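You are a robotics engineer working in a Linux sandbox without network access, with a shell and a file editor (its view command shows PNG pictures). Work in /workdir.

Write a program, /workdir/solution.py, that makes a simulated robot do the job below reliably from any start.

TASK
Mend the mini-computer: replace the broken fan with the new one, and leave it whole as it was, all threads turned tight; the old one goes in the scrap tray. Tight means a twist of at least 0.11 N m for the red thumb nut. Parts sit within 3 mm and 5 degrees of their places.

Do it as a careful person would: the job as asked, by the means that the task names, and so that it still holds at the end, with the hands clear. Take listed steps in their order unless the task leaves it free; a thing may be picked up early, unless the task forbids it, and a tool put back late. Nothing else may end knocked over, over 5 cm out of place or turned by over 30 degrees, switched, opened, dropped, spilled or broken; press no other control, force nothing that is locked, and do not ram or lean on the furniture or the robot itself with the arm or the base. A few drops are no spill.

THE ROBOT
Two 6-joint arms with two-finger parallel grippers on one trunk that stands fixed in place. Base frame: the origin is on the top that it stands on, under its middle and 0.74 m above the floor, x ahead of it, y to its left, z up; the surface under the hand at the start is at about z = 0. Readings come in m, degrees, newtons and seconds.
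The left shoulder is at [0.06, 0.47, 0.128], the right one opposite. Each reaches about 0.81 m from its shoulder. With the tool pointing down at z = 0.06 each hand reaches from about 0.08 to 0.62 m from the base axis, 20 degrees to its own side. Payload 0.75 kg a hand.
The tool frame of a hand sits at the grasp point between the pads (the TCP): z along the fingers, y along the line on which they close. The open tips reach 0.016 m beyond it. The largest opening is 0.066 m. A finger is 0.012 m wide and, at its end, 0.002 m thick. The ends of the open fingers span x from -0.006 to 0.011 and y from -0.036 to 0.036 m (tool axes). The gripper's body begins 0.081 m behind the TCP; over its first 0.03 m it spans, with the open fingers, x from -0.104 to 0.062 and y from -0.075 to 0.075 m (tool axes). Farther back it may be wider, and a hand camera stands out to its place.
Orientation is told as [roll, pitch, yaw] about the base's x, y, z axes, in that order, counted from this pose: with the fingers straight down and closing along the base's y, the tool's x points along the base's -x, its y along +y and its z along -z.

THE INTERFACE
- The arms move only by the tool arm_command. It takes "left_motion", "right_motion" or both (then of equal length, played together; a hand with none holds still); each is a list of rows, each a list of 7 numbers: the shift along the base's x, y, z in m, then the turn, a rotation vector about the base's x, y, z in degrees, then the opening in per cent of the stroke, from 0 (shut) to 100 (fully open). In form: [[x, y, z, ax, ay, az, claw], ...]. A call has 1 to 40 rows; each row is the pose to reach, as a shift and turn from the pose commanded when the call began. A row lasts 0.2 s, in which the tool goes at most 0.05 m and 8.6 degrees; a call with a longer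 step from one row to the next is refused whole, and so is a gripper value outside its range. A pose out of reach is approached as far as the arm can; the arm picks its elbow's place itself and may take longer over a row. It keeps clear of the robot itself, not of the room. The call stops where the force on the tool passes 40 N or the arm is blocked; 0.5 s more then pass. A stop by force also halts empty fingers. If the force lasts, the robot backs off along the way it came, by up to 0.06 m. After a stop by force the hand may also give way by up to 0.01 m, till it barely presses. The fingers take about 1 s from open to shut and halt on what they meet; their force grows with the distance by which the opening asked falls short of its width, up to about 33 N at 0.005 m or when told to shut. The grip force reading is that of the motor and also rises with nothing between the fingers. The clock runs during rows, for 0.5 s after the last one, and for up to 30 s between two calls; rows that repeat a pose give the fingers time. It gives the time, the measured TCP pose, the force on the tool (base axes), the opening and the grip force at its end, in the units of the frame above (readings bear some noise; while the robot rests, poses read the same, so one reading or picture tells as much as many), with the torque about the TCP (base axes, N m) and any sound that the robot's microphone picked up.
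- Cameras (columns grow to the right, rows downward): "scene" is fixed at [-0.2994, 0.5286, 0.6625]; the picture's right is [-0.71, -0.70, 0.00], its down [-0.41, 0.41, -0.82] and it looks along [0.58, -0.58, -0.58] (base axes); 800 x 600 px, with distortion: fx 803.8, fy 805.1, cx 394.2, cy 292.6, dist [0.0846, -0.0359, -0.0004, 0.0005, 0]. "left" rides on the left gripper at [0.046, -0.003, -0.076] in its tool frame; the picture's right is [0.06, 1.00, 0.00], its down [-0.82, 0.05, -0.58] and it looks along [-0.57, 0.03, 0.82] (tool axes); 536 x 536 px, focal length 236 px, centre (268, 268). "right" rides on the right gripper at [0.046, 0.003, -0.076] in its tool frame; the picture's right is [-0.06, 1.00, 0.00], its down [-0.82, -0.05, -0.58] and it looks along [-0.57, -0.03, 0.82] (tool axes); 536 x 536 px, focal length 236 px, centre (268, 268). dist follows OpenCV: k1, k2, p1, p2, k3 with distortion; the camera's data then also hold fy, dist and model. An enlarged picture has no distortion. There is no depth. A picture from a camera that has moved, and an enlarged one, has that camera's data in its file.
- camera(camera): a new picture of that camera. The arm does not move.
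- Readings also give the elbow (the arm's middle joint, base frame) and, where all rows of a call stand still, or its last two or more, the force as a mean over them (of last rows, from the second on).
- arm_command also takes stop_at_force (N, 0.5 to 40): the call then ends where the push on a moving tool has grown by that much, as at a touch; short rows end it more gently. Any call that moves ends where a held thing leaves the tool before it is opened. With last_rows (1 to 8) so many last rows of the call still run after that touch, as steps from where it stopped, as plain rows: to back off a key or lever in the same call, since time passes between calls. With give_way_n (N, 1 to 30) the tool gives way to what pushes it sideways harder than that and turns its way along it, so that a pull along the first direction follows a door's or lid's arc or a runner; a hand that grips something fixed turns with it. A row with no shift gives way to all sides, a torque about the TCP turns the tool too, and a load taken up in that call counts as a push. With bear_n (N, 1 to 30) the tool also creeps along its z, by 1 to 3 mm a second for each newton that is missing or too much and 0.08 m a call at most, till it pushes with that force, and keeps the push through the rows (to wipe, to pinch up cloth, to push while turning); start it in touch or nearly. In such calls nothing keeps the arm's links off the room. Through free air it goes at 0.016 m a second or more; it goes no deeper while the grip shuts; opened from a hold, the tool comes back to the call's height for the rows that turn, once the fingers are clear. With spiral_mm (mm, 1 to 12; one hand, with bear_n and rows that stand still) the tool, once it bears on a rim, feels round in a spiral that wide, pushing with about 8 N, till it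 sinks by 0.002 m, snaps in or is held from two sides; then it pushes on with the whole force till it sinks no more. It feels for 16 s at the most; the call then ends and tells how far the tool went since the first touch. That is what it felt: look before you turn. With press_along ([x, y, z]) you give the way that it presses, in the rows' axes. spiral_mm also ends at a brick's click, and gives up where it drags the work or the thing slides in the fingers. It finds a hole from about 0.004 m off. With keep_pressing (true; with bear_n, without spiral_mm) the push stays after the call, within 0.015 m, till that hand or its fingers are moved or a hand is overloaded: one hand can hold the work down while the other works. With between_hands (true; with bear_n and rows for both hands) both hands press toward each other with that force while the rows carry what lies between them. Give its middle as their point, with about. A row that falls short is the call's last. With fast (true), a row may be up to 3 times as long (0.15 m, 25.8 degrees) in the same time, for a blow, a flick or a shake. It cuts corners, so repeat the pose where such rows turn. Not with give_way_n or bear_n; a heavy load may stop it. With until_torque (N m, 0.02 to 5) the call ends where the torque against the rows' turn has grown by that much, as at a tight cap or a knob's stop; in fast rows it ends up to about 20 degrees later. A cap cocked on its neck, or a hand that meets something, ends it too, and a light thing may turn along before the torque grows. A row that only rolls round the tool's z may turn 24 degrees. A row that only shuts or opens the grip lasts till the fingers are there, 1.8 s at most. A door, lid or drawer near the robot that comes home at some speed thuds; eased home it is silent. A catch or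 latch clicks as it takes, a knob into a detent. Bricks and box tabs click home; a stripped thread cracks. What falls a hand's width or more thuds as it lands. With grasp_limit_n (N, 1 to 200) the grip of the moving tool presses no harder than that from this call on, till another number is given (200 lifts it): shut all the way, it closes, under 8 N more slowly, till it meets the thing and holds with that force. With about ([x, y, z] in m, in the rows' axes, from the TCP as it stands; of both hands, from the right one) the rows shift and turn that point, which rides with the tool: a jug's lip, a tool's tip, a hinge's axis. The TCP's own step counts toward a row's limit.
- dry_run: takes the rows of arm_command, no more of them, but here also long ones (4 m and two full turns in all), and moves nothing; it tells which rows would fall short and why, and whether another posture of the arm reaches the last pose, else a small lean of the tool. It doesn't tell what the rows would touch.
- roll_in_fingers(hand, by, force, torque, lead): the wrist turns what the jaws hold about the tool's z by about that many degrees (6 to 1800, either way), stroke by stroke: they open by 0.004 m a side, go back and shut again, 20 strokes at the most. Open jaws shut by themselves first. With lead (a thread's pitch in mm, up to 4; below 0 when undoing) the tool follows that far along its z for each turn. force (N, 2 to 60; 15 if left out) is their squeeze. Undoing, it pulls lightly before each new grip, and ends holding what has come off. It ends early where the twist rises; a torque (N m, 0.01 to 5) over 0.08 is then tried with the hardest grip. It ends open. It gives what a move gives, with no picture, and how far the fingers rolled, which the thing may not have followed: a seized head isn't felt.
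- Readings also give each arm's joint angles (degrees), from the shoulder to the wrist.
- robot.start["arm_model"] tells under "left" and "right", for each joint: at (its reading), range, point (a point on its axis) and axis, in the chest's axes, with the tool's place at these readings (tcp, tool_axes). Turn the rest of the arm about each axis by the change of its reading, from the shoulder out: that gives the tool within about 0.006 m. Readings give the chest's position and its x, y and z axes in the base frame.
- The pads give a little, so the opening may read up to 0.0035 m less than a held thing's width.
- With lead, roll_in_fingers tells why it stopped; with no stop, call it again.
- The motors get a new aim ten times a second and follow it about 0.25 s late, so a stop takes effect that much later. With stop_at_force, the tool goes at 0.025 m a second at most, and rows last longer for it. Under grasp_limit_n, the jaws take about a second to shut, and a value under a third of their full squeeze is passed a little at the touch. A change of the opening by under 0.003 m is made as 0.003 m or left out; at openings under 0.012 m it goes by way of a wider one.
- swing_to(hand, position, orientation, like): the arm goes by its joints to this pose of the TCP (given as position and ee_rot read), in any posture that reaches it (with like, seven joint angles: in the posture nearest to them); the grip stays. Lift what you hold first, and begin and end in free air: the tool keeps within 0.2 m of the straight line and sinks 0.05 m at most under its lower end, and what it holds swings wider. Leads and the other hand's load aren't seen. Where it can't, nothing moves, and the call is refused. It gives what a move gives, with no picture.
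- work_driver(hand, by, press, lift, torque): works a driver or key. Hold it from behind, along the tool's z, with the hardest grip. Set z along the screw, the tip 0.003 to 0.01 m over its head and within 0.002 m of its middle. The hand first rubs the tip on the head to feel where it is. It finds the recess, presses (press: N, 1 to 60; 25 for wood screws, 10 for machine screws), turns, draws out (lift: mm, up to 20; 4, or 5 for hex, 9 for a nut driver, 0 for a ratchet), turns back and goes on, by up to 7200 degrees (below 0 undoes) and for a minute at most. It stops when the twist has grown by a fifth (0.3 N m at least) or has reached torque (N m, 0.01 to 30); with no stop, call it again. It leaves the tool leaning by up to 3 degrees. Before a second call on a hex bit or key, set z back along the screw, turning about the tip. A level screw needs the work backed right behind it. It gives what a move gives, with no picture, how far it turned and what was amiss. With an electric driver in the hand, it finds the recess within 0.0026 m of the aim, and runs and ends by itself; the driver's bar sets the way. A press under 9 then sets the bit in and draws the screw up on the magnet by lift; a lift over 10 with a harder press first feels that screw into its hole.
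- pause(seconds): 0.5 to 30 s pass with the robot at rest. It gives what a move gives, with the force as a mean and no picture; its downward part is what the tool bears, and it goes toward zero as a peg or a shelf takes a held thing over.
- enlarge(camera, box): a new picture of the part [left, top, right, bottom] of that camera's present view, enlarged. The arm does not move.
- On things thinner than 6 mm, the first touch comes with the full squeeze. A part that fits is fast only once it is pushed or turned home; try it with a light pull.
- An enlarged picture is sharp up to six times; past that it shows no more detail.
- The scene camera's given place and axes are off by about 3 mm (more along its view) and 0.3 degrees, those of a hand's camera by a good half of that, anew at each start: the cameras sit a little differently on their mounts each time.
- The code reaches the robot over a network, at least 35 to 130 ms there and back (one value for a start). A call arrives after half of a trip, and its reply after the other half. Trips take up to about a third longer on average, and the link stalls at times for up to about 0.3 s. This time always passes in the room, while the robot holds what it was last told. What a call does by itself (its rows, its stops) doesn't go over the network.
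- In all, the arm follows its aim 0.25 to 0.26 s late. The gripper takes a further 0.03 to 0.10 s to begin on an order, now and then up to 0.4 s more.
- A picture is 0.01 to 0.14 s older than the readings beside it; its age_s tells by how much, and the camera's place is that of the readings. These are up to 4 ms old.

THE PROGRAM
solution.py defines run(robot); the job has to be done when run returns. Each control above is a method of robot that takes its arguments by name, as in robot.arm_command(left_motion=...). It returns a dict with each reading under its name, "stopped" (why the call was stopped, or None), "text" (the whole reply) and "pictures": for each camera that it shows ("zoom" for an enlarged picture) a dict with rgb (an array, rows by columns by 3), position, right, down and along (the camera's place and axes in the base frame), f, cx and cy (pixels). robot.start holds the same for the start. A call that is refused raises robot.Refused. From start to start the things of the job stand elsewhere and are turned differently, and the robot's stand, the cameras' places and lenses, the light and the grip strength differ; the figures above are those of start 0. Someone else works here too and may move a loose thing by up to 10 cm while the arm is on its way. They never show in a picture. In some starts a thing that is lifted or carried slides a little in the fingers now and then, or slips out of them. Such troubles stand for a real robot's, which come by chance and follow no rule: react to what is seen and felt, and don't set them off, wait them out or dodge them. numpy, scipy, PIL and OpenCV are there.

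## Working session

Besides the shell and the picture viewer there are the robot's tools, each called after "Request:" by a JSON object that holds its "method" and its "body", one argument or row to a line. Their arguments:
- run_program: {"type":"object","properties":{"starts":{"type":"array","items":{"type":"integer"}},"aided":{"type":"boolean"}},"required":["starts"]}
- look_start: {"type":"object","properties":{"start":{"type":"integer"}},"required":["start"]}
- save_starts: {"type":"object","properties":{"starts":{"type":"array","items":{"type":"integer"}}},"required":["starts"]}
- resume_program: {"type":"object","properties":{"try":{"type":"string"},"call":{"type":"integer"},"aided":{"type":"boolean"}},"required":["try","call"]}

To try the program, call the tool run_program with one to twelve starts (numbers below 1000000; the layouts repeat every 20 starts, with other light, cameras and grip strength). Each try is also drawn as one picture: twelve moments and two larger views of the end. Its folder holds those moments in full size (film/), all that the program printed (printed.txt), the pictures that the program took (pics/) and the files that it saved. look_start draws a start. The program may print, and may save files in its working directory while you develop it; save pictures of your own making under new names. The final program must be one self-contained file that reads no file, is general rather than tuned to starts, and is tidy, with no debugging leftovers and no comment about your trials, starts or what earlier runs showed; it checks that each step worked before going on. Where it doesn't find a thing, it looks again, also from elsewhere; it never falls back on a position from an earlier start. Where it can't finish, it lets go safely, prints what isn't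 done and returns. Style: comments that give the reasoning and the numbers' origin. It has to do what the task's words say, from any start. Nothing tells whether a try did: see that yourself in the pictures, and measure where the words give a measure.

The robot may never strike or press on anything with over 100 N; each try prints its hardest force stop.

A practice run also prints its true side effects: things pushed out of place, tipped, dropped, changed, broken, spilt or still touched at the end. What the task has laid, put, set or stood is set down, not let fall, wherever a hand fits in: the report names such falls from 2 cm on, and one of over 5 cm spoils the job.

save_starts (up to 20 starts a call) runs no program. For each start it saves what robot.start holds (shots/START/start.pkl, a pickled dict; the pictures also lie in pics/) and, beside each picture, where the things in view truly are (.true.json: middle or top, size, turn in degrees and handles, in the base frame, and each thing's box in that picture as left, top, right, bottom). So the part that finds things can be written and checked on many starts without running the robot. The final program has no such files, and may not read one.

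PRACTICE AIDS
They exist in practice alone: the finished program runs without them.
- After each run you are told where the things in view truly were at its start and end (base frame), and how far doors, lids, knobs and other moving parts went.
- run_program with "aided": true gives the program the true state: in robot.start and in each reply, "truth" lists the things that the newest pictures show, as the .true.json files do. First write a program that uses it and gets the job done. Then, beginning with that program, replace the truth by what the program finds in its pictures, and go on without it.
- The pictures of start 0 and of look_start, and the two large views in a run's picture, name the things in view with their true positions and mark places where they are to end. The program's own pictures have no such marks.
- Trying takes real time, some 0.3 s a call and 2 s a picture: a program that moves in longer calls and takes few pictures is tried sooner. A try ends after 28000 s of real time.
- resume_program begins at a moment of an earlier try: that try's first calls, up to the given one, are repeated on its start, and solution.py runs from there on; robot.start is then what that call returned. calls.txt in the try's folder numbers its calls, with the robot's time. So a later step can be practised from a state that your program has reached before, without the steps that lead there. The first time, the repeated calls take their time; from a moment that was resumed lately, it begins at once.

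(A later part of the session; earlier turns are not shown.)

```bash
cd /workdir; cat src/60_handling.py
```

```text
# ---------------------------------------------------------------- taking and placing parts

# How far to the side, in the tool's frame, the lid is held to look past it at the case.
PEEK = 0.05
# The parts go in from about 1.2 mm off. If two tries fail, the aim itself is off, and is varied by that much.
NUDGES = np.array([(0, 0, 0), (0, 0, 0), (1, 0, 0), (-1, 0, 0), (0, 1, 0), (0, -1, 0)]) * 1.2 * MM


class Handling(Sight):
    """Takes parts and sets them down."""

    def turned(self, part, T):
        """The poses in which a part may lie at T. The lid and the duct keep the way they face."""
        step = 360 if part in (self.lid, self.duct) else part.shape.period or 15
        return [T @ spun(yaw) for yaw in range(0, 360, step)]

    def lying_at(self, part, spot):
        """The ways to set a part down at a spot, the best first. So near the bench a hand can turn
        by only about 100 degrees. A part that is far from level may therefore have to be let go at
        a slant from which it tips on to its foot, or on to its side, to be taken again."""
        yaws = (0, 90, -90, 180) if part is self.lid else (0, 45, -45, 90, -90, 135, -135, 180)
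        slants, goals = (20, 112) if part in self.nuts else (20, 45, 68) + (90,) * (part is not self.duct), []
        for slant in [0] + [slant for slant in slants if slant < tilt_of(part.pose) - 10]:
            for spin in range(0, 360, 360 if not slant else 90 if part.shape.period else 45):
                T = part.grounded(pose(turn=(slant, 0, 0)) @ spun(spin))
                goals += [spot @ spun(yaw) @ T for yaw in yaws]
        if 60 < tilt_of(part.pose) < 120:
            # If no hand can lean toward its top, a part on its side is first moved and turned so that one can.
            as_it_lies = [spot @ spun(yaw) @ part.grounded(part.pose) for yaw in range(0, 360, 15)]
            goals += sorted(as_it_lies, key=lambda T: min(self.awkwardness(
                self.nearest_arm(spot), T @ part.grasp(yaw, 55), part) for yaw in range(0, 360, 45)))[:6]
        return goals

    def fuss(self, part, goal):
        """The cost of the work that is left if a part is set down at goal."""
        turn = abs(wrap(yaw_of(goal) - yaw_of(self.case.pose))) * (part in (self.lid, self.duct))
        return tilt_of(goal) / 20 + turn / 180

    def easiest(self, arm, part, grasp, goals, limit=IMPOSSIBLE):
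        """The least cost with which this grasp sets a part down at one of the goals, and that goal."""
        best = limit, goals[0]
        for goal in goals:
            cost, T = self.fuss(part, goal), goal @ grasp
            if part is self.lid and goal[2, 3] > 0.04 and not part.on:
                cost += (max(arm.stretch(raised(T, 0.025) @ pose((-PEEK, 0, 0))) - 0.58, 0) / 0.005) ** 2
            if part in self.nuts and goal[2, 3] > 0.04:
                # Only the grille tells the height at a corner of the lid, so the camera has to be on that side.
                cost += 8 * (1 - (inv(T) @ self.case.pose)[0, 3] / norm(part.seat[:2, 3]))
            cost += self.awkwardness(arm, T, part, best[0] - cost)
            if cost < best[0]:
                best = cost, goal
        return best

    def best_grasp(self, arm, part, goals, square):
        """The least cost of taking a part to one of the goals, and the grasp for it."""
        best = IMPOSSIBLE, None
        for cost, grasp in part.grasps(square):
            if part.askew:
                cost += 3 * sum(norm(gap(T, part.pose @ grasp)[3:]) < 35 for T in part.failures)
            if cost < best[0]:
                cost += self.awkwardness(arm, part.pose @ grasp, part, best[0] - cost)
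            if cost < best[0] and not part.on:
                cost += 4 * (not self.in_sight(arm, part.pose @ grasp, part))
            if cost < best[0]:
                limit = best[0] - cost
                rest = self.easiest(arm, part, grasp, goals, limit)[0]
                if rest < limit:
                    best = cost + rest, grasp
        return best

    def choose(self, part, goals_of, square):
        """The least cost of taking a part to a goal, and the arm for it. goals_of holds each arm's goals."""
        return min(((self.best_grasp(arm, part, goals, square)[0] + 0.5 * self.arms.index(arm), arm)
                    for arm, goals in goals_of.items()), key=lambda pair: pair[0], default=(np.inf, None))

    def approach(self, arm, part, grasp_for):
        """Bring the open fingers over a part till it is seen where it was expected."""
        self.clear_for(arm)
        arm.set_fingers(part.opening)
        for _ in range(4):
            grasp = grasp_for()
            if grasp is None:
                break
            expected = part.pose @ grasp
            if part.on is self.case:
                self.overlook(arm, expected)
            else:
                self.travel(arm, drawn_back(expected, 0.05))
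                self.look(arm, part, 8 * MM)
            change, expected = gap(expected, part.pose @ grasp), part.pose @ grasp
            if norm(change[:3]) < 0.025 and norm(change[3:]) < 12:
                arm.go(drawn_back(expected, 0.02))
                self.look(arm, part, 4 * MM, part if part in self.nuts else None)
                change = gap(expected, part.pose @ grasp)
                if norm(change[:3]) < 0.012 and norm(change[3:]) < 12:
                    return grasp
        raise Mishap(f"the {arm.side} hand can't get at the {part.name}")

    def shut_on(self, arm, part):
        """The pads give, so the opening reads up to 3.5 mm less than the part's width. A fallen
        part may be caught at a wider place."""
        widest = part.holds[:, 0].max() if part.askew else part.width
        if not part.width - 4.5 * MM < arm.set_fingers(0) < widest + 2.5 * MM:
            arm.set_fingers(part.opening)
            raise Missing(part.on or part, "isn't between the fingers")

    def grip(self, arm, part, goals, square):
        grasp = self.approach(arm, part, lambda: self.best_grasp(arm, part, goals, square)[1])
        T = part.pose @ grasp
        arm.settle(drawn_back(T, 0.014), 2 * MM, height=3 * MM)
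        if not part.askew:
            arm.settle(T, 2 * MM)
        elif arm.lower(T, 9 * MM, MM, -T[:3, 2]) > 4 * MM:
            raise Missing(part, "lies where the fingers don't fit")
        arm.relax()
        self.shut_on(arm, part)

    def lift(self, arm, part):
        """Lift a gripped part off, and make sure that the case stays behind."""
        arm.load, arm.grip = part, inv(arm.tool) @ part.pose
        arm.grip[1, 3] = 0
        start, was_on = arm.tool, part.on
        part.lay(part.pose, askew=part.askew)
        part.fast = False
        arm.go(raised(start, 0.008), step=3 * MM, free=False)
        arm.go(raised(start, 0.02), step=0.01)
        view = arm.view()
        if was_on and part is not self.lid:
            mark = self.landmark(self.case)
            stayed, came = (locate(view, mark.shape, raised(mark.pose, dz), [3 * MM, 3 * MM, 3 * MM, 2, 2, 3])
                            for dz in (0, 0.012))
            fit = came if came.match > 1.15 * stayed.match else stayed
            rise = (fit.pose @ inv(mark.pose) @ part.pose - part.pose)[2, 3]
            if rise > 0.011 and fit.match > mark.shape.sure:
                arm.go(start, step=3 * MM, free=False)
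                part.lay(part.seat, self.case)
                self.let_go(arm)
                raise Mishap(f"the {part.name} didn't come off")

    def take(self, arm, part, goals, square):
        try:
            self.grip(arm, part, goals, square)
        except Mishap:
            part.failures = part.failures[-3:] + [arm.tool]
            raise
        part.failures = []
        self.lift(arm, part)

    def let_go(self, arm):
        """Ease the push, open the fingers and draw them back clear of the part. The aim stays a
        little low, for a joint whose sag is misjudged would lift the part again."""
        arm.load = None
        arm.relax(sink=3 * MM)
        if arm.opening == 0:
            arm.set_fingers(arm.value("grip_width") + 16 * MM)
        arm.go(drawn_back(arm.tool, 0.03), step=0.01)

    def set_down(self, arm, goals):
        """Set the load down on the level ground at the easiest of the goals, and let go."""
        part = arm.load
        cost, goal = self.easiest(arm, part, inv(arm.grip), goals)
        if cost >= IMPOSSIBLE:
            # It sits otherwise in the fingers than was planned, so it goes down the way it hangs.
            goals = [goals[0] @ spun(yaw) @ part.grounded(arm.tool @ arm.grip) for yaw in range(0, 360, 30)]
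            cost, goal = self.easiest(arm, part, inv(arm.grip), goals, 2 * IMPOSSIBLE)
            if cost >= 2 * IMPOSSIBLE:
                raise Mishap(f"the {part.name} can't be set down there")
        self.travel(arm, raised(goal, 0.02) @ inv(arm.grip))
        arm.view()
        T = goal @ inv(arm.grip)
        doubt = min(3 * arm.doubt(T, 0, 0)[2], 9 * MM)
        arm.go(raised(T, doubt + 4 * MM), step=0.01)
        if arm.lower(T, doubt + MM, doubt + 9 * MM) > 13 * MM:
            arm.go(raised(T, 0.03))
            self.bare &= norm(CELLS - goal[:3, 3], axis=-1) > part.shape.radius
            raise Mishap(f"something lies where the {part.name} was to go")
        T = arm.tool @ arm.grip
        slanted = tilt_of(goal) > 1
        part.lay(T if slanted else levelled(T, goal[2, 3]), askew=slanted)
        self.let_go(arm)
        if not slanted:
            self.look(arm, part, 4 * MM)
        elif not self.hunt(part):
            raise Missing(part)

    def put_aside(self, part, takers=()):
        """Set a part on a free spot, if possible within reach of one of the takers."""
        self.survey()
        goals_of = {}
        for arm in self.arms:
            taker = arm if arm in takers or not takers or part.flipped else takers[0]
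            for spot in (self.spot(part, arm, taker), self.spot(part, arm, arm)):
                if spot is not None:
                    goals_of.setdefault(arm, self.lying_at(part, spot))
        cost, arm = self.choose(part, goals_of, bool(part.on))
        if cost >= IMPOSSIBLE:
            raise Missing(part.on or part, "lies where no hand can take it")
        self.take(arm, part, goals_of[arm], bool(part.on))
        self.set_down(arm, goals_of[arm])

    def make_ready(self, part, goal, seated):
        """Move a part till one arm can take it straight to the goal, and give that arm. If it is
        to be seated there, it has to lie flat and be taken squarely."""
        takers = [arm for arm in self.arms if arm.reaches(goal)] or [self.nearest_arm(goal)]
        for tries in range(5):
            if not (seated and part.askew):
                goals_of = {arm: self.turned(part, goal) for arm in (takers if seated else self.arms)}
                cost, arm = self.choose(part, goals_of, seated or bool(part.on))
                # The more often it couldn't be taken where it lies, the sooner it is moved first.
                if cost < (IMPOSSIBLE if tries else 5 - 2 * len(part.failures)):
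                    return arm
            self.put_aside(part, takers)
        raise Mishap(f"the {part.name} can't be taken to its place")

    def shift_case(self, by):
        self.case.local = pose(by * [1, 1, 0]) @ self.case.local

    def slide_case(self, goal):
        """Slide the case by the boss on its lid; it is too heavy for a hand to lift."""
        goals = [goal @ self.lid.seat]
        cost, arm = self.choose(self.lid, {arm: goals for arm in self.arms}, False)
        if cost >= IMPOSSIBLE:
            raise Mishap("the case is out of reach")
        self.grip(arm, self.lid, goals, False)
        held, lead = inv(self.case.pose) @ arm.tool, np.zeros(6)
        for _ in range(4):
            # The drag holds the soft arm back, so the aim leads by what is still missing.
            arm.go(moved(goal @ held, lead), step=5 * MM, free=False)
            short = gap(arm.tool, goal @ held) * [1, 1, 0, 0, 0, 1]
            lead += short
            if norm(short[:2]) < 3 * MM and abs(short[5]) < 3:
                break
        self.case.seen_at(levelled(arm.tool @ inv(held), 0))
        self.let_go(arm)
        self.look(arm, self.case, 4 * MM)

    def aim(self, arm, tool_at):
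        """Measure where the load's seat is from close by. tool_at gives the tool's pose that puts
        the load some height over the seat."""
        part = arm.load
        if part is self.lid:
            # The lid hides the case. It is looked past from two places to one side, and what the
            # distance does to the result is reckoned back to no distance.
            seen = []
            for aside, shift in ((PEEK, 5 * MM), (PEEK / 2, 1.5 * MM)):
                self.travel(arm, tool_at(part.entry + 4 * MM) @ pose((-aside, 0, 0)))
                self.look(arm, self.case, shift)
                seen.append(self.case.pose[:3, 3])
            self.shift_case(seen[1] - seen[0])
        elif part in self.nuts:
            # The lid has play on the studs, so the stud itself is sought, just above the held nut.
            self.look(arm, self.case, 4 * MM)
            arm.settle(tool_at(0.032), 2 * MM, height=2 * MM)
            stud, view = raised(self.case.pose @ part.seat, -THREAD), arm.view(CLOSE_UP)
            fit, sure = max(((locate(view, shape, stud, [MM, MM, 0.1 * MM, 0.1, 0.1, 0.1]), shape.sure)
                             for shape in STUD_SHAPES), key=lambda pair: pair[0].worth() / pair[1] ** 2)
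            if fit.shown > 0.4:
                if fit.match < 0.6 * sure:
                    raise Missing(self.case)
                self.shift_case(fit.pose[:3, 3] - stud[:3, 3])
        else:
            arm.settle(tool_at(part.entry + 6 * MM), 2 * MM, height=2 * MM)
            self.look(arm, self.case)
        if not arm.grip_seen:
            raise Mishap(f"the {part.name} sits badly in the fingers")

    def height_over_seat(self, arm):
        """How far the load is over its seat, by a picture that shows both. Depth is what one
        picture tells worst, so the grip as it was measured before counts half."""
        before = arm.grip
        if arm.load is not self.lid:
            self.look(arm, self.case)
        return (inv(self.case.pose @ arm.load.seat) @ arm.tool @ (before + arm.grip) / 2)[2, 3]

    def enter(self, arm):
        """Lower the load into its seat in the case. Gives the tool's pose with the load seated."""
        part = arm.load
        goals = self.turned(part, self.case.pose @ part.seat)
        seat = inv(self.case.pose) @ self.easiest(arm, part, inv(arm.grip), goals)[1]

        def tool_at(height):
            return raised(self.case.pose @ seat, height) @ inv(arm.grip)

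        if part is not self.lid:
            self.travel(arm, tool_at(0.032 if part in self.nuts else 0.04))
            self.look(arm, self.case, 6 * MM)
        for nudge in NUDGES:
            self.aim(arm, tool_at)
            self.shift_case(nudge)
            arm.go(tool_at(part.entry + 8 * MM), step=0.01)
            arm.settle(tool_at(part.entry + 2 * MM), 0.6 * MM, part.shape.radius, 1.5 * MM)
            arm.lower(tool_at(0), part.entry - MM, 5 * MM)
            self.shift_case(-nudge)
            if -3 * MM < self.height_over_seat(arm) < 0.6 * part.entry:
                return tool_at(0)
            arm.go(tool_at(part.entry + 6 * MM), step=3 * MM, free=False)
        raise Mishap(f"the {part.name} doesn't go into its place")
```

```bash
cd /workdir; cat src/70_job.py; cat src/50_bench.py
```

```text
# ---------------------------------------------------------------- the job

# One stroke of the wrist on a nut, in degrees.
STROKE_TURN = 160
# The task asks for 0.11 N m; the roll joint's friction makes the reading unsure by 0.04 N m.
TIGHT = 0.15


class Repair(Handling):
    def __init__(self, robot):
        super().__init__(robot)
        self.case_was_at = None

    def look_around(self):
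        self.survey()
        # The arm with more bare bench round it takes the case apart, as it has room for the parts.
        self.arms.sort(key=lambda arm: -self.bare[cells_from(arm) < 0.5].sum())
        self.case_was_at = self.case.pose

    def bring_case_within_reach(self):
        """Slide the closed case a little, if the arms can't work on it where it stands."""
        if self.arms[0].reaches(self.case.pose, 0.005) and all(self.arm_for(
                self.case.pose @ nut.seat) for nut in self.nuts):
            return
        self.survey()
        here, yaw = self.case.pose[:3, 3], yaw_of(self.case.pose)
        spare, way = self.spare_room(self.case, yaw), norm(CELLS - here, axis=-1)
        # The strokes on the nuts shift the case by up to 15 mm, which has to leave it within reach.
        beyond = np.max([np.min([cells_from(arm, apply(spun(yaw), nut.seat[:3, 3] * [1, 1, 0]))
                                 for arm in self.arms], 0) for nut in self.nuts], 0) - (REACH - 0.02)
        cost = way + 10 * np.maximum(beyond, 0) + np.min([
            0.1 * i + 10 * np.maximum(cells_from(arm) - (REACH - 0.025), 0) for i, arm in enumerate(self.arms)], 0)
        for share in (1, 0.7, 0.4):
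            cost[at_cells(spare, here + share * (CELLS - here)) <= min(at_cells(spare, here), 0) - CELL] = np.inf
        if way.ravel()[cost.argmin()] > 0.01:
            self.slide_case(flat(*CELLS.reshape(-1, 3)[cost.argmin()], yaw))

    def over_nut(self, nut, yaw):
        return pose(nut.pose[:3, 3]) @ nut.grasp(yaw)

    def stroke_yaw(self, arm, nut):
        """The tool's yaw in the middle of the least awkward stroke."""
        def cost(yaw):
            q = arm.solve(self.over_nut(nut, yaw))
            if q is None or abs(q[5]) > ROLL - 10 - STROKE_TURN / 2:
                return np.inf
            return sum(self.awkwardness(arm, self.over_nut(nut, yaw + STROKE_TURN * share), nut)
                       for share in (-0.5, -0.25, 0, 0.25, 0.5))

        return min(range(0, 360, 20), key=cost)

    def height_of(self, nut):
        """A nut's height over the lid, as reckoned from the turns so far."""
        return nut.local[2, 3] - nut.seat[2, 3] + THREAD

    def centre_on(self, arm, nut, yaw):
        """Put the roll axis on the nut's, or each stroke would drag the case about.
        Gives the nut's height over the lid as seen."""
        fit = locate(arm.view(CLOSE_UP), NUT_SHAPE, nut.pose, [2 * MM, 2 * MM, 2 * MM, 0.1, 0.1, 0.1])
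        if fit.match < NUT_SHAPE.least:
            self.give_up_on(arm, nut)
        self.shift_case(fit.pose[:3, 3] - nut.pose[:3, 3])
        arm.settle(self.over_nut(nut, yaw), 1.2 * MM, 0, 1.8 * MM)
        return fit.pose[2, 3] - nut.seat[2, 3] + THREAD

    def turn_nut(self, arm, nut, angle, **options):
        """Grip a nut and turn it. Gives how far the hand turned, and whether the twist stopped it."""
        self.shut_on(arm, nut)
        before, gripped_at = arm.joints[5], arm.tool[2, 3]
        reply = arm.roll(angle, **options)
        turned = np.sign(angle) * abs(arm.joints[5] - before)
        nut.local = raised(nut.seat, np.clip(self.height_of(nut) + PITCH * turned / 360, 0, THREAD) - THREAD)
        if arm.tool[2, 3] > gripped_at + 2 * MM and self.height_of(nut) > THREAD - 1.5 * MM:
            # The stud stands only 3 mm into a loose nut, so it would fall off if it were let go now.
            self.lift(arm, nut)
            raise Mishap("a loose nut rose with the hand")
        return turned, "torque" in (reply["stopped"] or "")

    def turn_back(self, arm, nut, turned):
        arm.set_fingers(nut.width + 12 * MM)
        arm.roll(-turned)

    def arm_for_nut(self, nut):
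        arm = self.arm_for(self.case.pose @ nut.seat)
        if not arm:
            raise Mishap("a nut is out of reach")
        return arm

    def come_over_nut(self, arm, nut, side):
        """Bring a hand over a nut on its stud, at one end of its stroke. Gives the tool's yaw."""
        yaw = self.stroke_yaw(arm, nut) + side * STROKE_TURN / 2
        self.approach(arm, nut, lambda: inv(nut.pose) @ self.over_nut(nut, yaw))
        arm.settle(raised(self.over_nut(nut, yaw), 0.014), 2 * MM, height=3 * MM)
        arm.go(self.over_nut(nut, yaw), step=0.01)
        return yaw

    def unscrew(self, nut):
        self.survey()
        arm = self.arm_for_nut(nut)
        spot = self.spot(nut, arm, arm)
        if spot is None:
            raise Mishap("there is no room for a nut")
        yaw = self.come_over_nut(arm, nut, -1)
        leads = []
        # Once the nut is at the top of its thread, half a turn more makes sure that it is off.
        for _ in range(30):
            # Its height as seen may be 1.5 mm off throughout, so only the change tells that it follows.
            leads.append(self.centre_on(arm, nut, yaw) - self.height_of(nut))
            behind = np.mean(leads[:3]) - np.mean(leads[-3:])
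            at_top = self.height_of(nut) > THREAD - 1e-6
            if at_top and behind > 1.5 * MM:
                nut.local, at_top, leads = raised(nut.seat, -behind), False, []
            self.turn_nut(arm, nut, STROKE_TURN)
            if at_top:
                self.lift(arm, nut)
                self.set_down(arm, self.lying_at(nut, spot))
                return
            self.turn_back(arm, nut, STROKE_TURN)
        raise Mishap("a nut doesn't come off")

    def remove(self, part):
        """Take a part off the case and lay it on the bench."""
        if part.on and self.lid.on:
            self.bring_case_within_reach()
        if part.on and part in self.nuts:
            self.unscrew(part)
        else:
            self.put_aside(part)

    def scrap(self, fan):
        def goals():
            return self.turned(fan, raised(self.tray.pose, TRAY_FLOOR))

        arm = self.make_ready(fan, goals()[0], False)
        self.take(arm, fan, goals(), bool(fan.on))
        goal = self.easiest(arm, fan, inv(arm.grip), goals())[1]
        self.travel(arm, raised(goal, 0.05) @ inv(arm.grip))
        self.look(arm, self.tray, 8 * MM)
        self.set_down(arm, goals())
        if apart(fan.pose, self.tray.pose) > 0.025:
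            raise Missing(fan, "doesn't lie in the tray")
        fan.lay(inv(self.tray.pose) @ fan.pose, self.tray)

    def fetch(self, part):
        """Get a part into a hand that reaches its seat, once that is seen to be ready for it."""
        arm = self.make_ready(part, self.case.pose @ part.seat, True)
        goals = self.turned(part, self.case.pose @ part.seat)
        grasp = self.best_grasp(arm, part, goals, True)[1]
        self.clear_for(arm)
        arm.set_fingers(STROKE)
        view = self.overlook(arm, self.easiest(arm, part, grasp, goals)[1] @ grasp)
        under = {self.duct: self.new_fan, self.lid: self.duct}.get(part)
        if under:
            self.check_seat(under, arm.view(box_round(view, under.pose[:3, 3], 0.05)))
        self.take(arm, part, self.turned(part, self.case.pose @ part.seat), True)
        return arm

    def fit(self, part):
        """Put a part in its place in the case, and see that it lies there."""
        if part.on:
            self.put_aside(part)
        arm = self.fetch(part)
        self.link.heard = ""
        T = self.enter(arm)
        if part is self.new_fan:
            # A push fit goes home under 30 N at the most, and is heard to snap.
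            for depth in range(6, 31, 3):
                if "snap" in self.link.heard or arm.value("ft_force")[2] > 30:
                    break
                arm.go(raised(T, -depth * MM), free=False)
            part.fast = "snap" in self.link.heard
        part.lay(part.seat, self.case)
        self.let_go(arm)
        self.check_seat(part, arm.view() if part is self.lid else self.look(arm, self.case))
        if part is self.new_fan and not part.fast:
            raise Mishap("the new fan didn't snap in")

    def screw_on(self, nut):
        self.bring_case_within_reach()
        if not nut.on:
            arm = self.fetch(nut)
            self.enter(arm)
            nut.lay(nut.seat, self.case)
            self.let_go(arm)
        arm = self.arm_for_nut(nut)
        yaw, stops, leads = self.come_over_nut(arm, nut, 1), 0, []
        for stroke in range(30):
            height = self.centre_on(arm, nut, yaw)
            leads.append(height - self.height_of(nut))
            if stroke > 8 and self.height_of(nut) + np.mean(leads[-3:]) - np.mean(leads[:3]) > THREAD - 1.5 * MM:
                nut.local = nut.seat
                arm.go(raised(arm.tool, 0.03))
                self.unscrew(nut)
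                raise Mishap("a nut didn't catch its thread")
            # A stop comes 0.25 s late and the twist grows by 0.005 N m a degree, so the last turn is slow.
            low = min(height, self.height_of(nut)) < 0.8 * PITCH
            angle, pace = (STROKE_TURN / 2, 4) if low else (STROKE_TURN, 23)
            turned, tight = self.turn_nut(arm, nut, -angle, pace=pace, until_torque=TIGHT)
            # It counts as tight when it is down on the lid and has stood the twist in two grips running.
            stops = stops + 1 if tight and height < 1.5 * MM else 0
            if stops == 2:
                nut.fast = True
                self.let_go(arm)
                return
            self.turn_back(arm, nut, turned)
        raise Mishap("a nut doesn't get tight")

    def open_steps(self):
        """The steps that are left to do, as far as is known, by name."""
        if self.case_was_at is None:
            return [("the whole repair", self.look_around)]
        steps, named = [], dict(zip(self.nuts, ("first nut", "second nut")))
        for part in (*self.nuts, self.lid, self.duct):
            if not self.new_fan.fast and (part.on or part.askew and self.old_fan.on is self.case):
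                steps.append((f"taking off the {named.get(part, part.name)}", partial(self.remove, part)))
        if self.old_fan.on is not self.tray:
            steps.append(("scrapping the broken fan", partial(self.scrap, self.old_fan)))
        for part in (self.new_fan, self.duct, self.lid):
            if not (self.new_fan.fast and part.on):
                steps.append((f"fitting the {part.name}", partial(self.fit, part)))
        for nut in self.nuts:
            if not nut.fast:
                steps.append((f"tightening the {named[nut]}", partial(self.screw_on, nut)))
        # The task lets a thing end up to 50 mm and 30 degrees from where it was; half is allowed here.
        strayed = gap(self.case_was_at, self.case.pose)
        if norm(strayed[:2]) > 0.025 or abs(strayed[5]) > 15:
            steps.append(("sliding the case back", partial(self.slide_case, self.case_was_at)))
        return steps

    def empty_hand(self, arm):
        """Set down what a hand carries, or let go of what it grips."""
        if arm.load:
            spot = self.spot(arm.load, arm, arm)
            if spot is None:
                raise Mishap(f"there is no room for the {arm.load.name}")
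            self.set_down(arm, self.lying_at(arm.load, spot))
        elif arm.tool[2, 3] < 0.12:
            # Where there is no room to draw back, the hand can still rise.
            with suppress(Mishap):
                self.let_go(arm)

    def recover(self):
        for arm in self.arms:
            self.empty_hand(arm)
        self.survey()

    def withdraw(self, arm):
        """Leave with an empty hand. A load that finds no place is lowered where it is till it rests."""
        with suppress(Mishap, self.link.robot.Refused):
            if arm.load:
                self.empty_hand(arm)
        with suppress(Mishap, self.link.robot.Refused):
            if arm.load:
                height = (arm.tool @ arm.grip)[2, 3]
                arm.lower(raised(arm.tool, -height), height, 5 * MM)
        with suppress(Mishap, self.link.robot.Refused):
            if arm.opening == 0:
                self.let_go(arm)
        with suppress(Mishap, self.link.robot.Refused):
            self.go_home(arm)


def run(robot):
    repair, mishaps, shaken = Repair(robot), 0, False
    for _ in range(80):
        steps = repair.open_steps()
        if not steps or mishaps > 14:
            break
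        name, step = ("clearing up", repair.recover) if shaken else steps[0]
        try:
            step()
            shaken = False
        except (Mishap, robot.Refused) as mishap:
            print(f"While {name}: {mishap}.")
            mishaps, shaken = mishaps + 1, True
    for arm in repair.arms:
        repair.withdraw(arm)
    left = [name for name, _ in repair.open_steps()]
    print("Not done: " + ", ".join(left) + "." if left else "The fan is replaced.")


# ---------------------------------------------------------------- the things

class Missing(Mishap):
    """A thing isn't where it was thought to be."""

    def __init__(self, thing, what="isn't where it was"):
        super().__init__(f"the {thing.name} {what}")
        thing.lost = True


class Thing:
    """A thing that lies on the bench, or on another thing with which it then moves. It is askew
    when it lies at a slant or on something where it doesn't belong."""

    def __init__(self, name, shape):
        self.name, self.shape = name, shape
        # Till it is found, it counts as lying off the bench.
        self.lay(pose((2, 0, 0)))
        self.lost, self.was_seen, self.searches = True, False, 0

    @property
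    def pose(self):
        return self.on.pose @ self.local if self.on else self.local

    def lay(self, local, on=None, askew=False):
        self.local, self.on, self.askew = local, on, askew
        self.lost, self.was_seen = False, True

    def seen_at(self, T):
        if self.on:
            self.on.seen_at(T @ inv(self.local))
        else:
            self.lay(T)

    def relief(self, points, margin):
        """Its height at these points, or 0 beside it. It is taken as wider by margin."""
        T, blocks = self.pose, self.shape.blocks
        if self.askew:
            cloud = apply(T, self.shape.cloud)
            low, high = cloud.min(0), cloud.max(0)
            T, blocks = pose((low + high) / 2 * [1, 1, 0]), np.array([[0, 0, *(high - low)[:2] / 2, high[2]]])
        off = abs(apply(inv(T), points)[..., None, :2] - blocks[:, :2])
        return ((off < blocks[:, 2:4] + margin).all(-1) * (T[2, 3] + blocks[:, 4])).max(-1)


class Part(Thing):
    """A thing that is taken. Sizes are given in mm.

    shapes tell how it looks: the first when it lies level, the others when it has fallen.
    holds give the width between the pads, the finger tips' height and how far off its middle it can
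    be taken; the last is for when it lies upside down. entry is how far over its seat it first
    meets the case, and thread how far it is screwed down from that seat."""

    def __init__(self, name, shapes, holds, seat, entry, thread=0.0):
        self.shapes, self.holds = shapes, np.array(holds) * MM
        super().__init__(name, shapes[0])
        self.seat, self.entry, self.thread = pose(np.array(seat) * MM), entry * MM, thread
        # Whether it was found to be snapped in or screwed tight.
        self.fast = False
        # The tool poses in which it couldn't be taken since it was last in a hand.
        self.failures = []

    def lay(self, local, on=None, askew=False):
        super().lay(local, on, askew)
        self.flipped = tilt_of(local) > 120
        # A nut that stands upright looks the same wherever that is.
        self.shape = self.shapes[1 if askew and (self.shape.period or tilt_of(local) > 15) else 0]
        self.width, self.tips, self.play = self.holds[-1 if self.flipped else 0]

    @property
    def opening(self):
        """The fingers' opening on their way to it; there is less room round a fallen part."""
        return min(self.width + (12 if self.askew else 18) * MM, STROKE)

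    def grounded(self, T):
        """The pose, turned as T, in which it touches the ground with its middle over the origin."""
        body = apply(T, self.shape.body)
        return pose(-np.r_[body.mean(0)[:2], body[:, 2].min()]) @ T

    def grasp(self, yaw, lean=0, aside=0):
        """The tool's pose in the part's frame, leaning about the line on which the fingers close.
        The pads' middle is 2.5 mm from the TCP, but a nut that is turned has to sit on the roll axis.
        Leaning fingers stay higher, to clear the ground, and reach past a nut's widest place."""
        ahead = 2.5 * MM if self.shape.period or lean else 0.3 * MM
        sin = np.sin(np.radians(lean))
        past, rise = (0, 2.5 * MM) if self.shape.period else (3.5 * MM, 4 * MM)
        face = raised(UPSIDE_DOWN, self.shape.top) if self.flipped else np.eye(4)
        return (face @ flat(0, 0, self.tips + rise * abs(sin), yaw)
                @ pose((aside - past * sin, 0, 0), (0, lean, 0)) @ FINGERS_DOWN @ pose((-ahead, 0, -TIPS)))

    def grasps(self, square):
        """The grasps with their costs, the plainest first. The hand's camera looks along the
        fingers at 27 degrees, so it would lose sight of the part at a greater negative lean."""
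        # With its corner toward the hand's camera, the lid leaves two sides of the case in view.
        yaws = np.arange(0, 360, 90 if self.shape.period else 45) + 45 * (self.shape is LID_SHAPE)
        leans = [0] if square else [0, 15, -15, 30, -30, 42, 55, 70, 85, 105]
        asides = {0} if square else {0, self.play, -self.play}
        return sorted(((abs(lean) / 45 + abs(aside) / 0.02, self.grasp(yaw, lean, aside))
                       for yaw in yaws for lean in leans for aside in asides), key=lambda pair: pair[0])


# ---------------------------------------------------------------- the bench, and getting about on it

# The bench top in front of the robot, as a grid of cells.
CELL = 5 * MM
CELLS = np.mgrid[-20:150, -125:126, 0:1][..., 0].transpose(1, 2, 0) * CELL
# An awkwardness that rules a pose out.
IMPOSSIBLE = 15
# With the TCP this high, the hand clears all that stands within its reach.
CRUISE = 0.19


def at_cells(grid, points):
    i = np.round((points[..., :2] - CELLS[0, 0, :2]) / CELL).astype(int)
    return grid[np.clip(i[..., 0], 0, grid.shape[0] - 1), np.clip(i[..., 1], 0, grid.shape[1] - 1)]


def depth_in(area):
    """How far each cell lies inside an area of cells; it is negative outside."""
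    inside, outside = (cv2.distanceTransform(np.uint8(cells), cv2.DIST_L2, 5) for cells in (area, ~area))
    return (inside - outside) * CELL


def cells_from(arm, offset=0):
    return norm(CELLS + offset - arm.shoulder[:3, 3], axis=-1)


class Bench:
    """Where the things are, where there is room, and how a hand gets from place to place."""

    def __init__(self, robot):
        self.link = Link(robot)
        self.arms = [Arm(self.link, side) for side in ("left", "right")]
        self.case, self.tray = Thing("case", CASE_SHAPE), Thing("scrap tray", TRAY_SHAPE)
        # The lid is taken by the round boss in its middle, and the duct by the ring on its square foot.
        self.lid = Part("lid", [LID_SHAPE] * 2, [(56, 6.5, 0)], (0, 0, 42), 11)
        self.duct = Part("air duct", [DUCT_SHAPE, FALLEN_DUCT_SHAPE], [(47.4, 8, 0), (55, 7, 12)], (0, 0, 32), 4)
        # The finger tips stay 7 mm up a fan, since its seat in the case has a rim.
        fan = [(50, 7, 12), (50, 5, 12)], (0, 0, 24), 3.5
        self.old_fan = Part("broken fan", OLD_FAN_SHAPES, *fan)
        self.new_fan = Part("new fan", NEW_FAN_SHAPES, *fan)
        # A nut's seat is where it rests loose on its thread's start.
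        self.nuts = [Part("thumb nut", [NUT_SHAPE, *FALLEN_NUT_SHAPES], [(17.5, 2.5, 0)],
                          (*stud, 50), 3, THREAD) for stud in STUDS]
        for part in (self.lid, self.duct, self.old_fan):
            part.lay(part.seat, self.case)
        for nut in self.nuts:
            nut.lay(raised(nut.seat, -THREAD), self.case)
        self.things = [self.case, self.tray, self.lid, self.duct, self.old_fan, self.new_fan, *self.nuts]
        # The cells that were bare at the last survey, and those that were ever seen bare.
        self.bare, self.ever_bare = np.zeros((2, *CELLS.shape[:2]), bool)
        # How deep each cell lies within what is neither bare nor part of the job.
        self.strange = np.ones(CELLS.shape[:2])

    def ground(self, points, margin, but=None):
        """The height of the known things at these points, without one and what lies on it."""
        loads = [arm.load for arm in self.arms]
        return np.max([thing.relief(points, margin) for thing in self.things
                       if thing not in loads and not (but and but in (thing, thing.on))], axis=0)

    def clutter(self, points):
        """The height that other things may have at these points. Only their footprint is known, so
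        they are taken to rise steeply from 25 mm outside it to the height of a standing leaflet."""
        return np.clip(2.5 * (at_cells(self.strange, points) + 0.025), 0, 0.27)

    def spare_room(self, thing, yaw):
        """For each cell, the room that would be left round a thing put there at this yaw."""
        own_place = (thing.relief(CELLS, 0.025) > 0) & (self.ground(CELLS, 0.025, thing) == 0)
        # The trunk stands at the origin, and a hand needs room beside it.
        free = (self.bare | own_place) & (self.ground(CELLS, 0, thing) == 0) & (norm(CELLS, axis=-1) > 0.085)
        under = np.mgrid[-1:1:5j, -1:1:5j, 0:1].reshape(3, -1).T * thing.shape.body.max(0)
        return at_cells(depth_in(free), CELLS[:, :, None] + apply(spun(yaw), under)).min(-1) - 0.012

    def spot(self, part, giver, taker):
        """A free place near a part, where giver can set it down and taker work on it, or None."""
        yaw, small = yaw_of(self.case.pose), part is not self.lid
        spare = self.spare_room(part, yaw)
        # The fingers stand out beyond a small part, by up to 28 mm.
        cost = (norm(CELLS - part.pose[:3, 3] * [1, 1, 0], axis=-1)
                - 3 * np.minimum(spare, 0.025 + 0.016 * small) - small * 20 * np.minimum(spare, 0.016))
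        cost[spare <= 0] = np.inf
        # A hand that leans gets farther, but what is seated in the case has to be taken squarely.
        for arm, farthest in ((giver, REACH + 0.07 * (not part.on)), (taker, REACH - 0.01)):
            reach = cells_from(arm)
            cost += 2 * np.maximum(reach - 0.48, 0) + 20 * np.maximum(reach - REACH + 0.028, 0)
            cost[(reach < 0.24) | (reach > farthest)] = np.inf
        if giver is taker is self.arms[0]:
            # What both arms reach stays free for handing things over.
            cost += 2 * np.maximum(REACH + part.shape.radius + 0.03 - cells_from(self.arms[1]), 0)
        return flat(*CELLS.reshape(-1, 3)[cost.argmin()], yaw) if cost.min() < np.inf else None

    def awkwardness(self, arm, T, part, limit=IMPOSSIBLE):
        """How much a tool pose, with the fingers open round a part, crowds the things about it and
        the arm's own limits. Up to about 1 it is comfortable; from limit on it isn't worked out."""
        fingers, hand = apply(T, finger_points(part.opening)), apply(T, HAND_POINTS)
        links = np.linspace(arm.shoulder[:3, 3], drawn_back(T, WRIST)[:3, 3], 25)
        # The arm has to keep clear of the trunk, which rises from the origin.
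        cost = ((tilt_of(T @ FINGERS_DOWN) / 45) ** 2 + (max(arm.stretch(T) - 0.572, 0) / 0.015) ** 2
                + max(0, *((self.clutter(at) - at[:, 2]).max() for at in (fingers, hand))) / 0.04
                + max(0.06 - norm(hand[:, :2], axis=1).min(), 0) / 0.01
                + max(0.065 - norm(links[:, :2], axis=1).min(), 0) / 0.002
                + 6 * any(norm(gap(T, bar) / np.repeat([0.06, 20], 3)) < 1 for bar in arm.barred))
        if cost < limit:
            cost += max((self.ground(hand, 0.02, part) - hand[:, 2]).max() + 0.01, 0) / 0.003
        for margin, weight in ((0, 3), (2 * MM, 1.5), (5 * MM, 0.5)):
            if cost < limit:
                depth = (self.ground(fingers, margin, part) - fingers[:, 2]).max()
                cost += weight * np.clip(depth / (4 * MM), 0, 1.5)
        q = arm.solve(T) if cost < limit else None
        if q is None or abs(q[5]) > ROLL - 5:
            return np.inf
        # A joint near the end of its use leaves no room to draw back, or swings far for a small move.
        strain = max(q[2] - 150, 0) / 4 + max(abs(q[3]) - 100, 0) / 15 + max(35 - q[4], 0) / 5
        # An upper arm that leans far back puts the elbow out beyond the bench, where there may be a wall.
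        strain += max(-28 - q[1], 0) / 3
        return cost + 0.3 * (q[5] / ROLL) ** 2 + strain ** 2

    def in_sight(self, arm, T, part):
        """Whether a hand's camera sees a part's middle past the other things on its way to T."""
        line = np.linspace(apply(part.pose, part.shape.body.mean(0)), (drawn_back(T, 0.03) @ arm.mount)[:3, 3], 25)
        return (self.ground(line[2:], 2 * MM, part) < line[2:, 2]).all()

    def safe_height(self, arm, T):
        """How high the TCP has to go to T, so that the hand and its load pass 14 mm over all."""
        points = [finger_points(arm.value("grip_width")), HAND_POINTS]
        points = np.vstack(points + ([apply(arm.grip, arm.load.shape.cloud)] if arm.load else []))
        height = 0.0
        for tool in arm.path(T):
            at = apply(tool, points)
            under = np.maximum(self.ground(at, 0.03), self.clutter(at))
            height = min(max(height, tool[2, 3] + (under - at[:, 2]).max() + 0.014), CRUISE)
        # The TCP dips on the way if a leaning hand swings through the upright.
        return height + max(0, *(height - tool[2, 3] for tool in arm.path(T, height)))

    def travel(self, arm, T):
        """Take the tool to T over the things on the way, but no higher than they call for."""
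        here = arm.tool
        if apart(here, T) > 0.015 or norm(gap(here, T)[3:]) > 10:
            low = self.safe_height(arm, T)
            if here[2, 3] < low:
                arm.go(raised(here, low - here[2, 3]))
            arm.get_in_step()
            if max(here[2, 3], T[2, 3]) > CRUISE + 0.02:
                # The long way from or to home is kept high from end to end.
                end = arm.within(here if T is arm.home else T, 0.48)
                arm.go(raised(end, CRUISE - end[2, 3]))
            arm.recall_error(T)
            if T[2, 3] < low:
                arm.go(raised(T, low - T[2, 3]))
        arm.go(T)

    def go_home(self, arm):
        if arm.joints[2] < 16 and arm.tool[2, 3] > 0.15:
            arm.bend_elbow()
        if norm(gap(arm.tool, arm.home)[:3]) > 0.03:
            self.travel(arm, arm.home)

    def clear_for(self, arm):
        """Only one arm works at a time; the other waits at home."""
        for other in self.arms:
            if other is not arm:
                self.go_home(other)

    def arm_for(self, *places):
        """The first arm that reaches all these places with its fingers straight down, or None."""
        for margin in (0.025, 0):
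            for arm in self.arms:
                if all(arm.reaches(T, margin) for T in places):
                    return arm
        return None

    def nearest_arm(self, T):
        return min(self.arms, key=lambda arm: apart(arm.shoulder, T))
```

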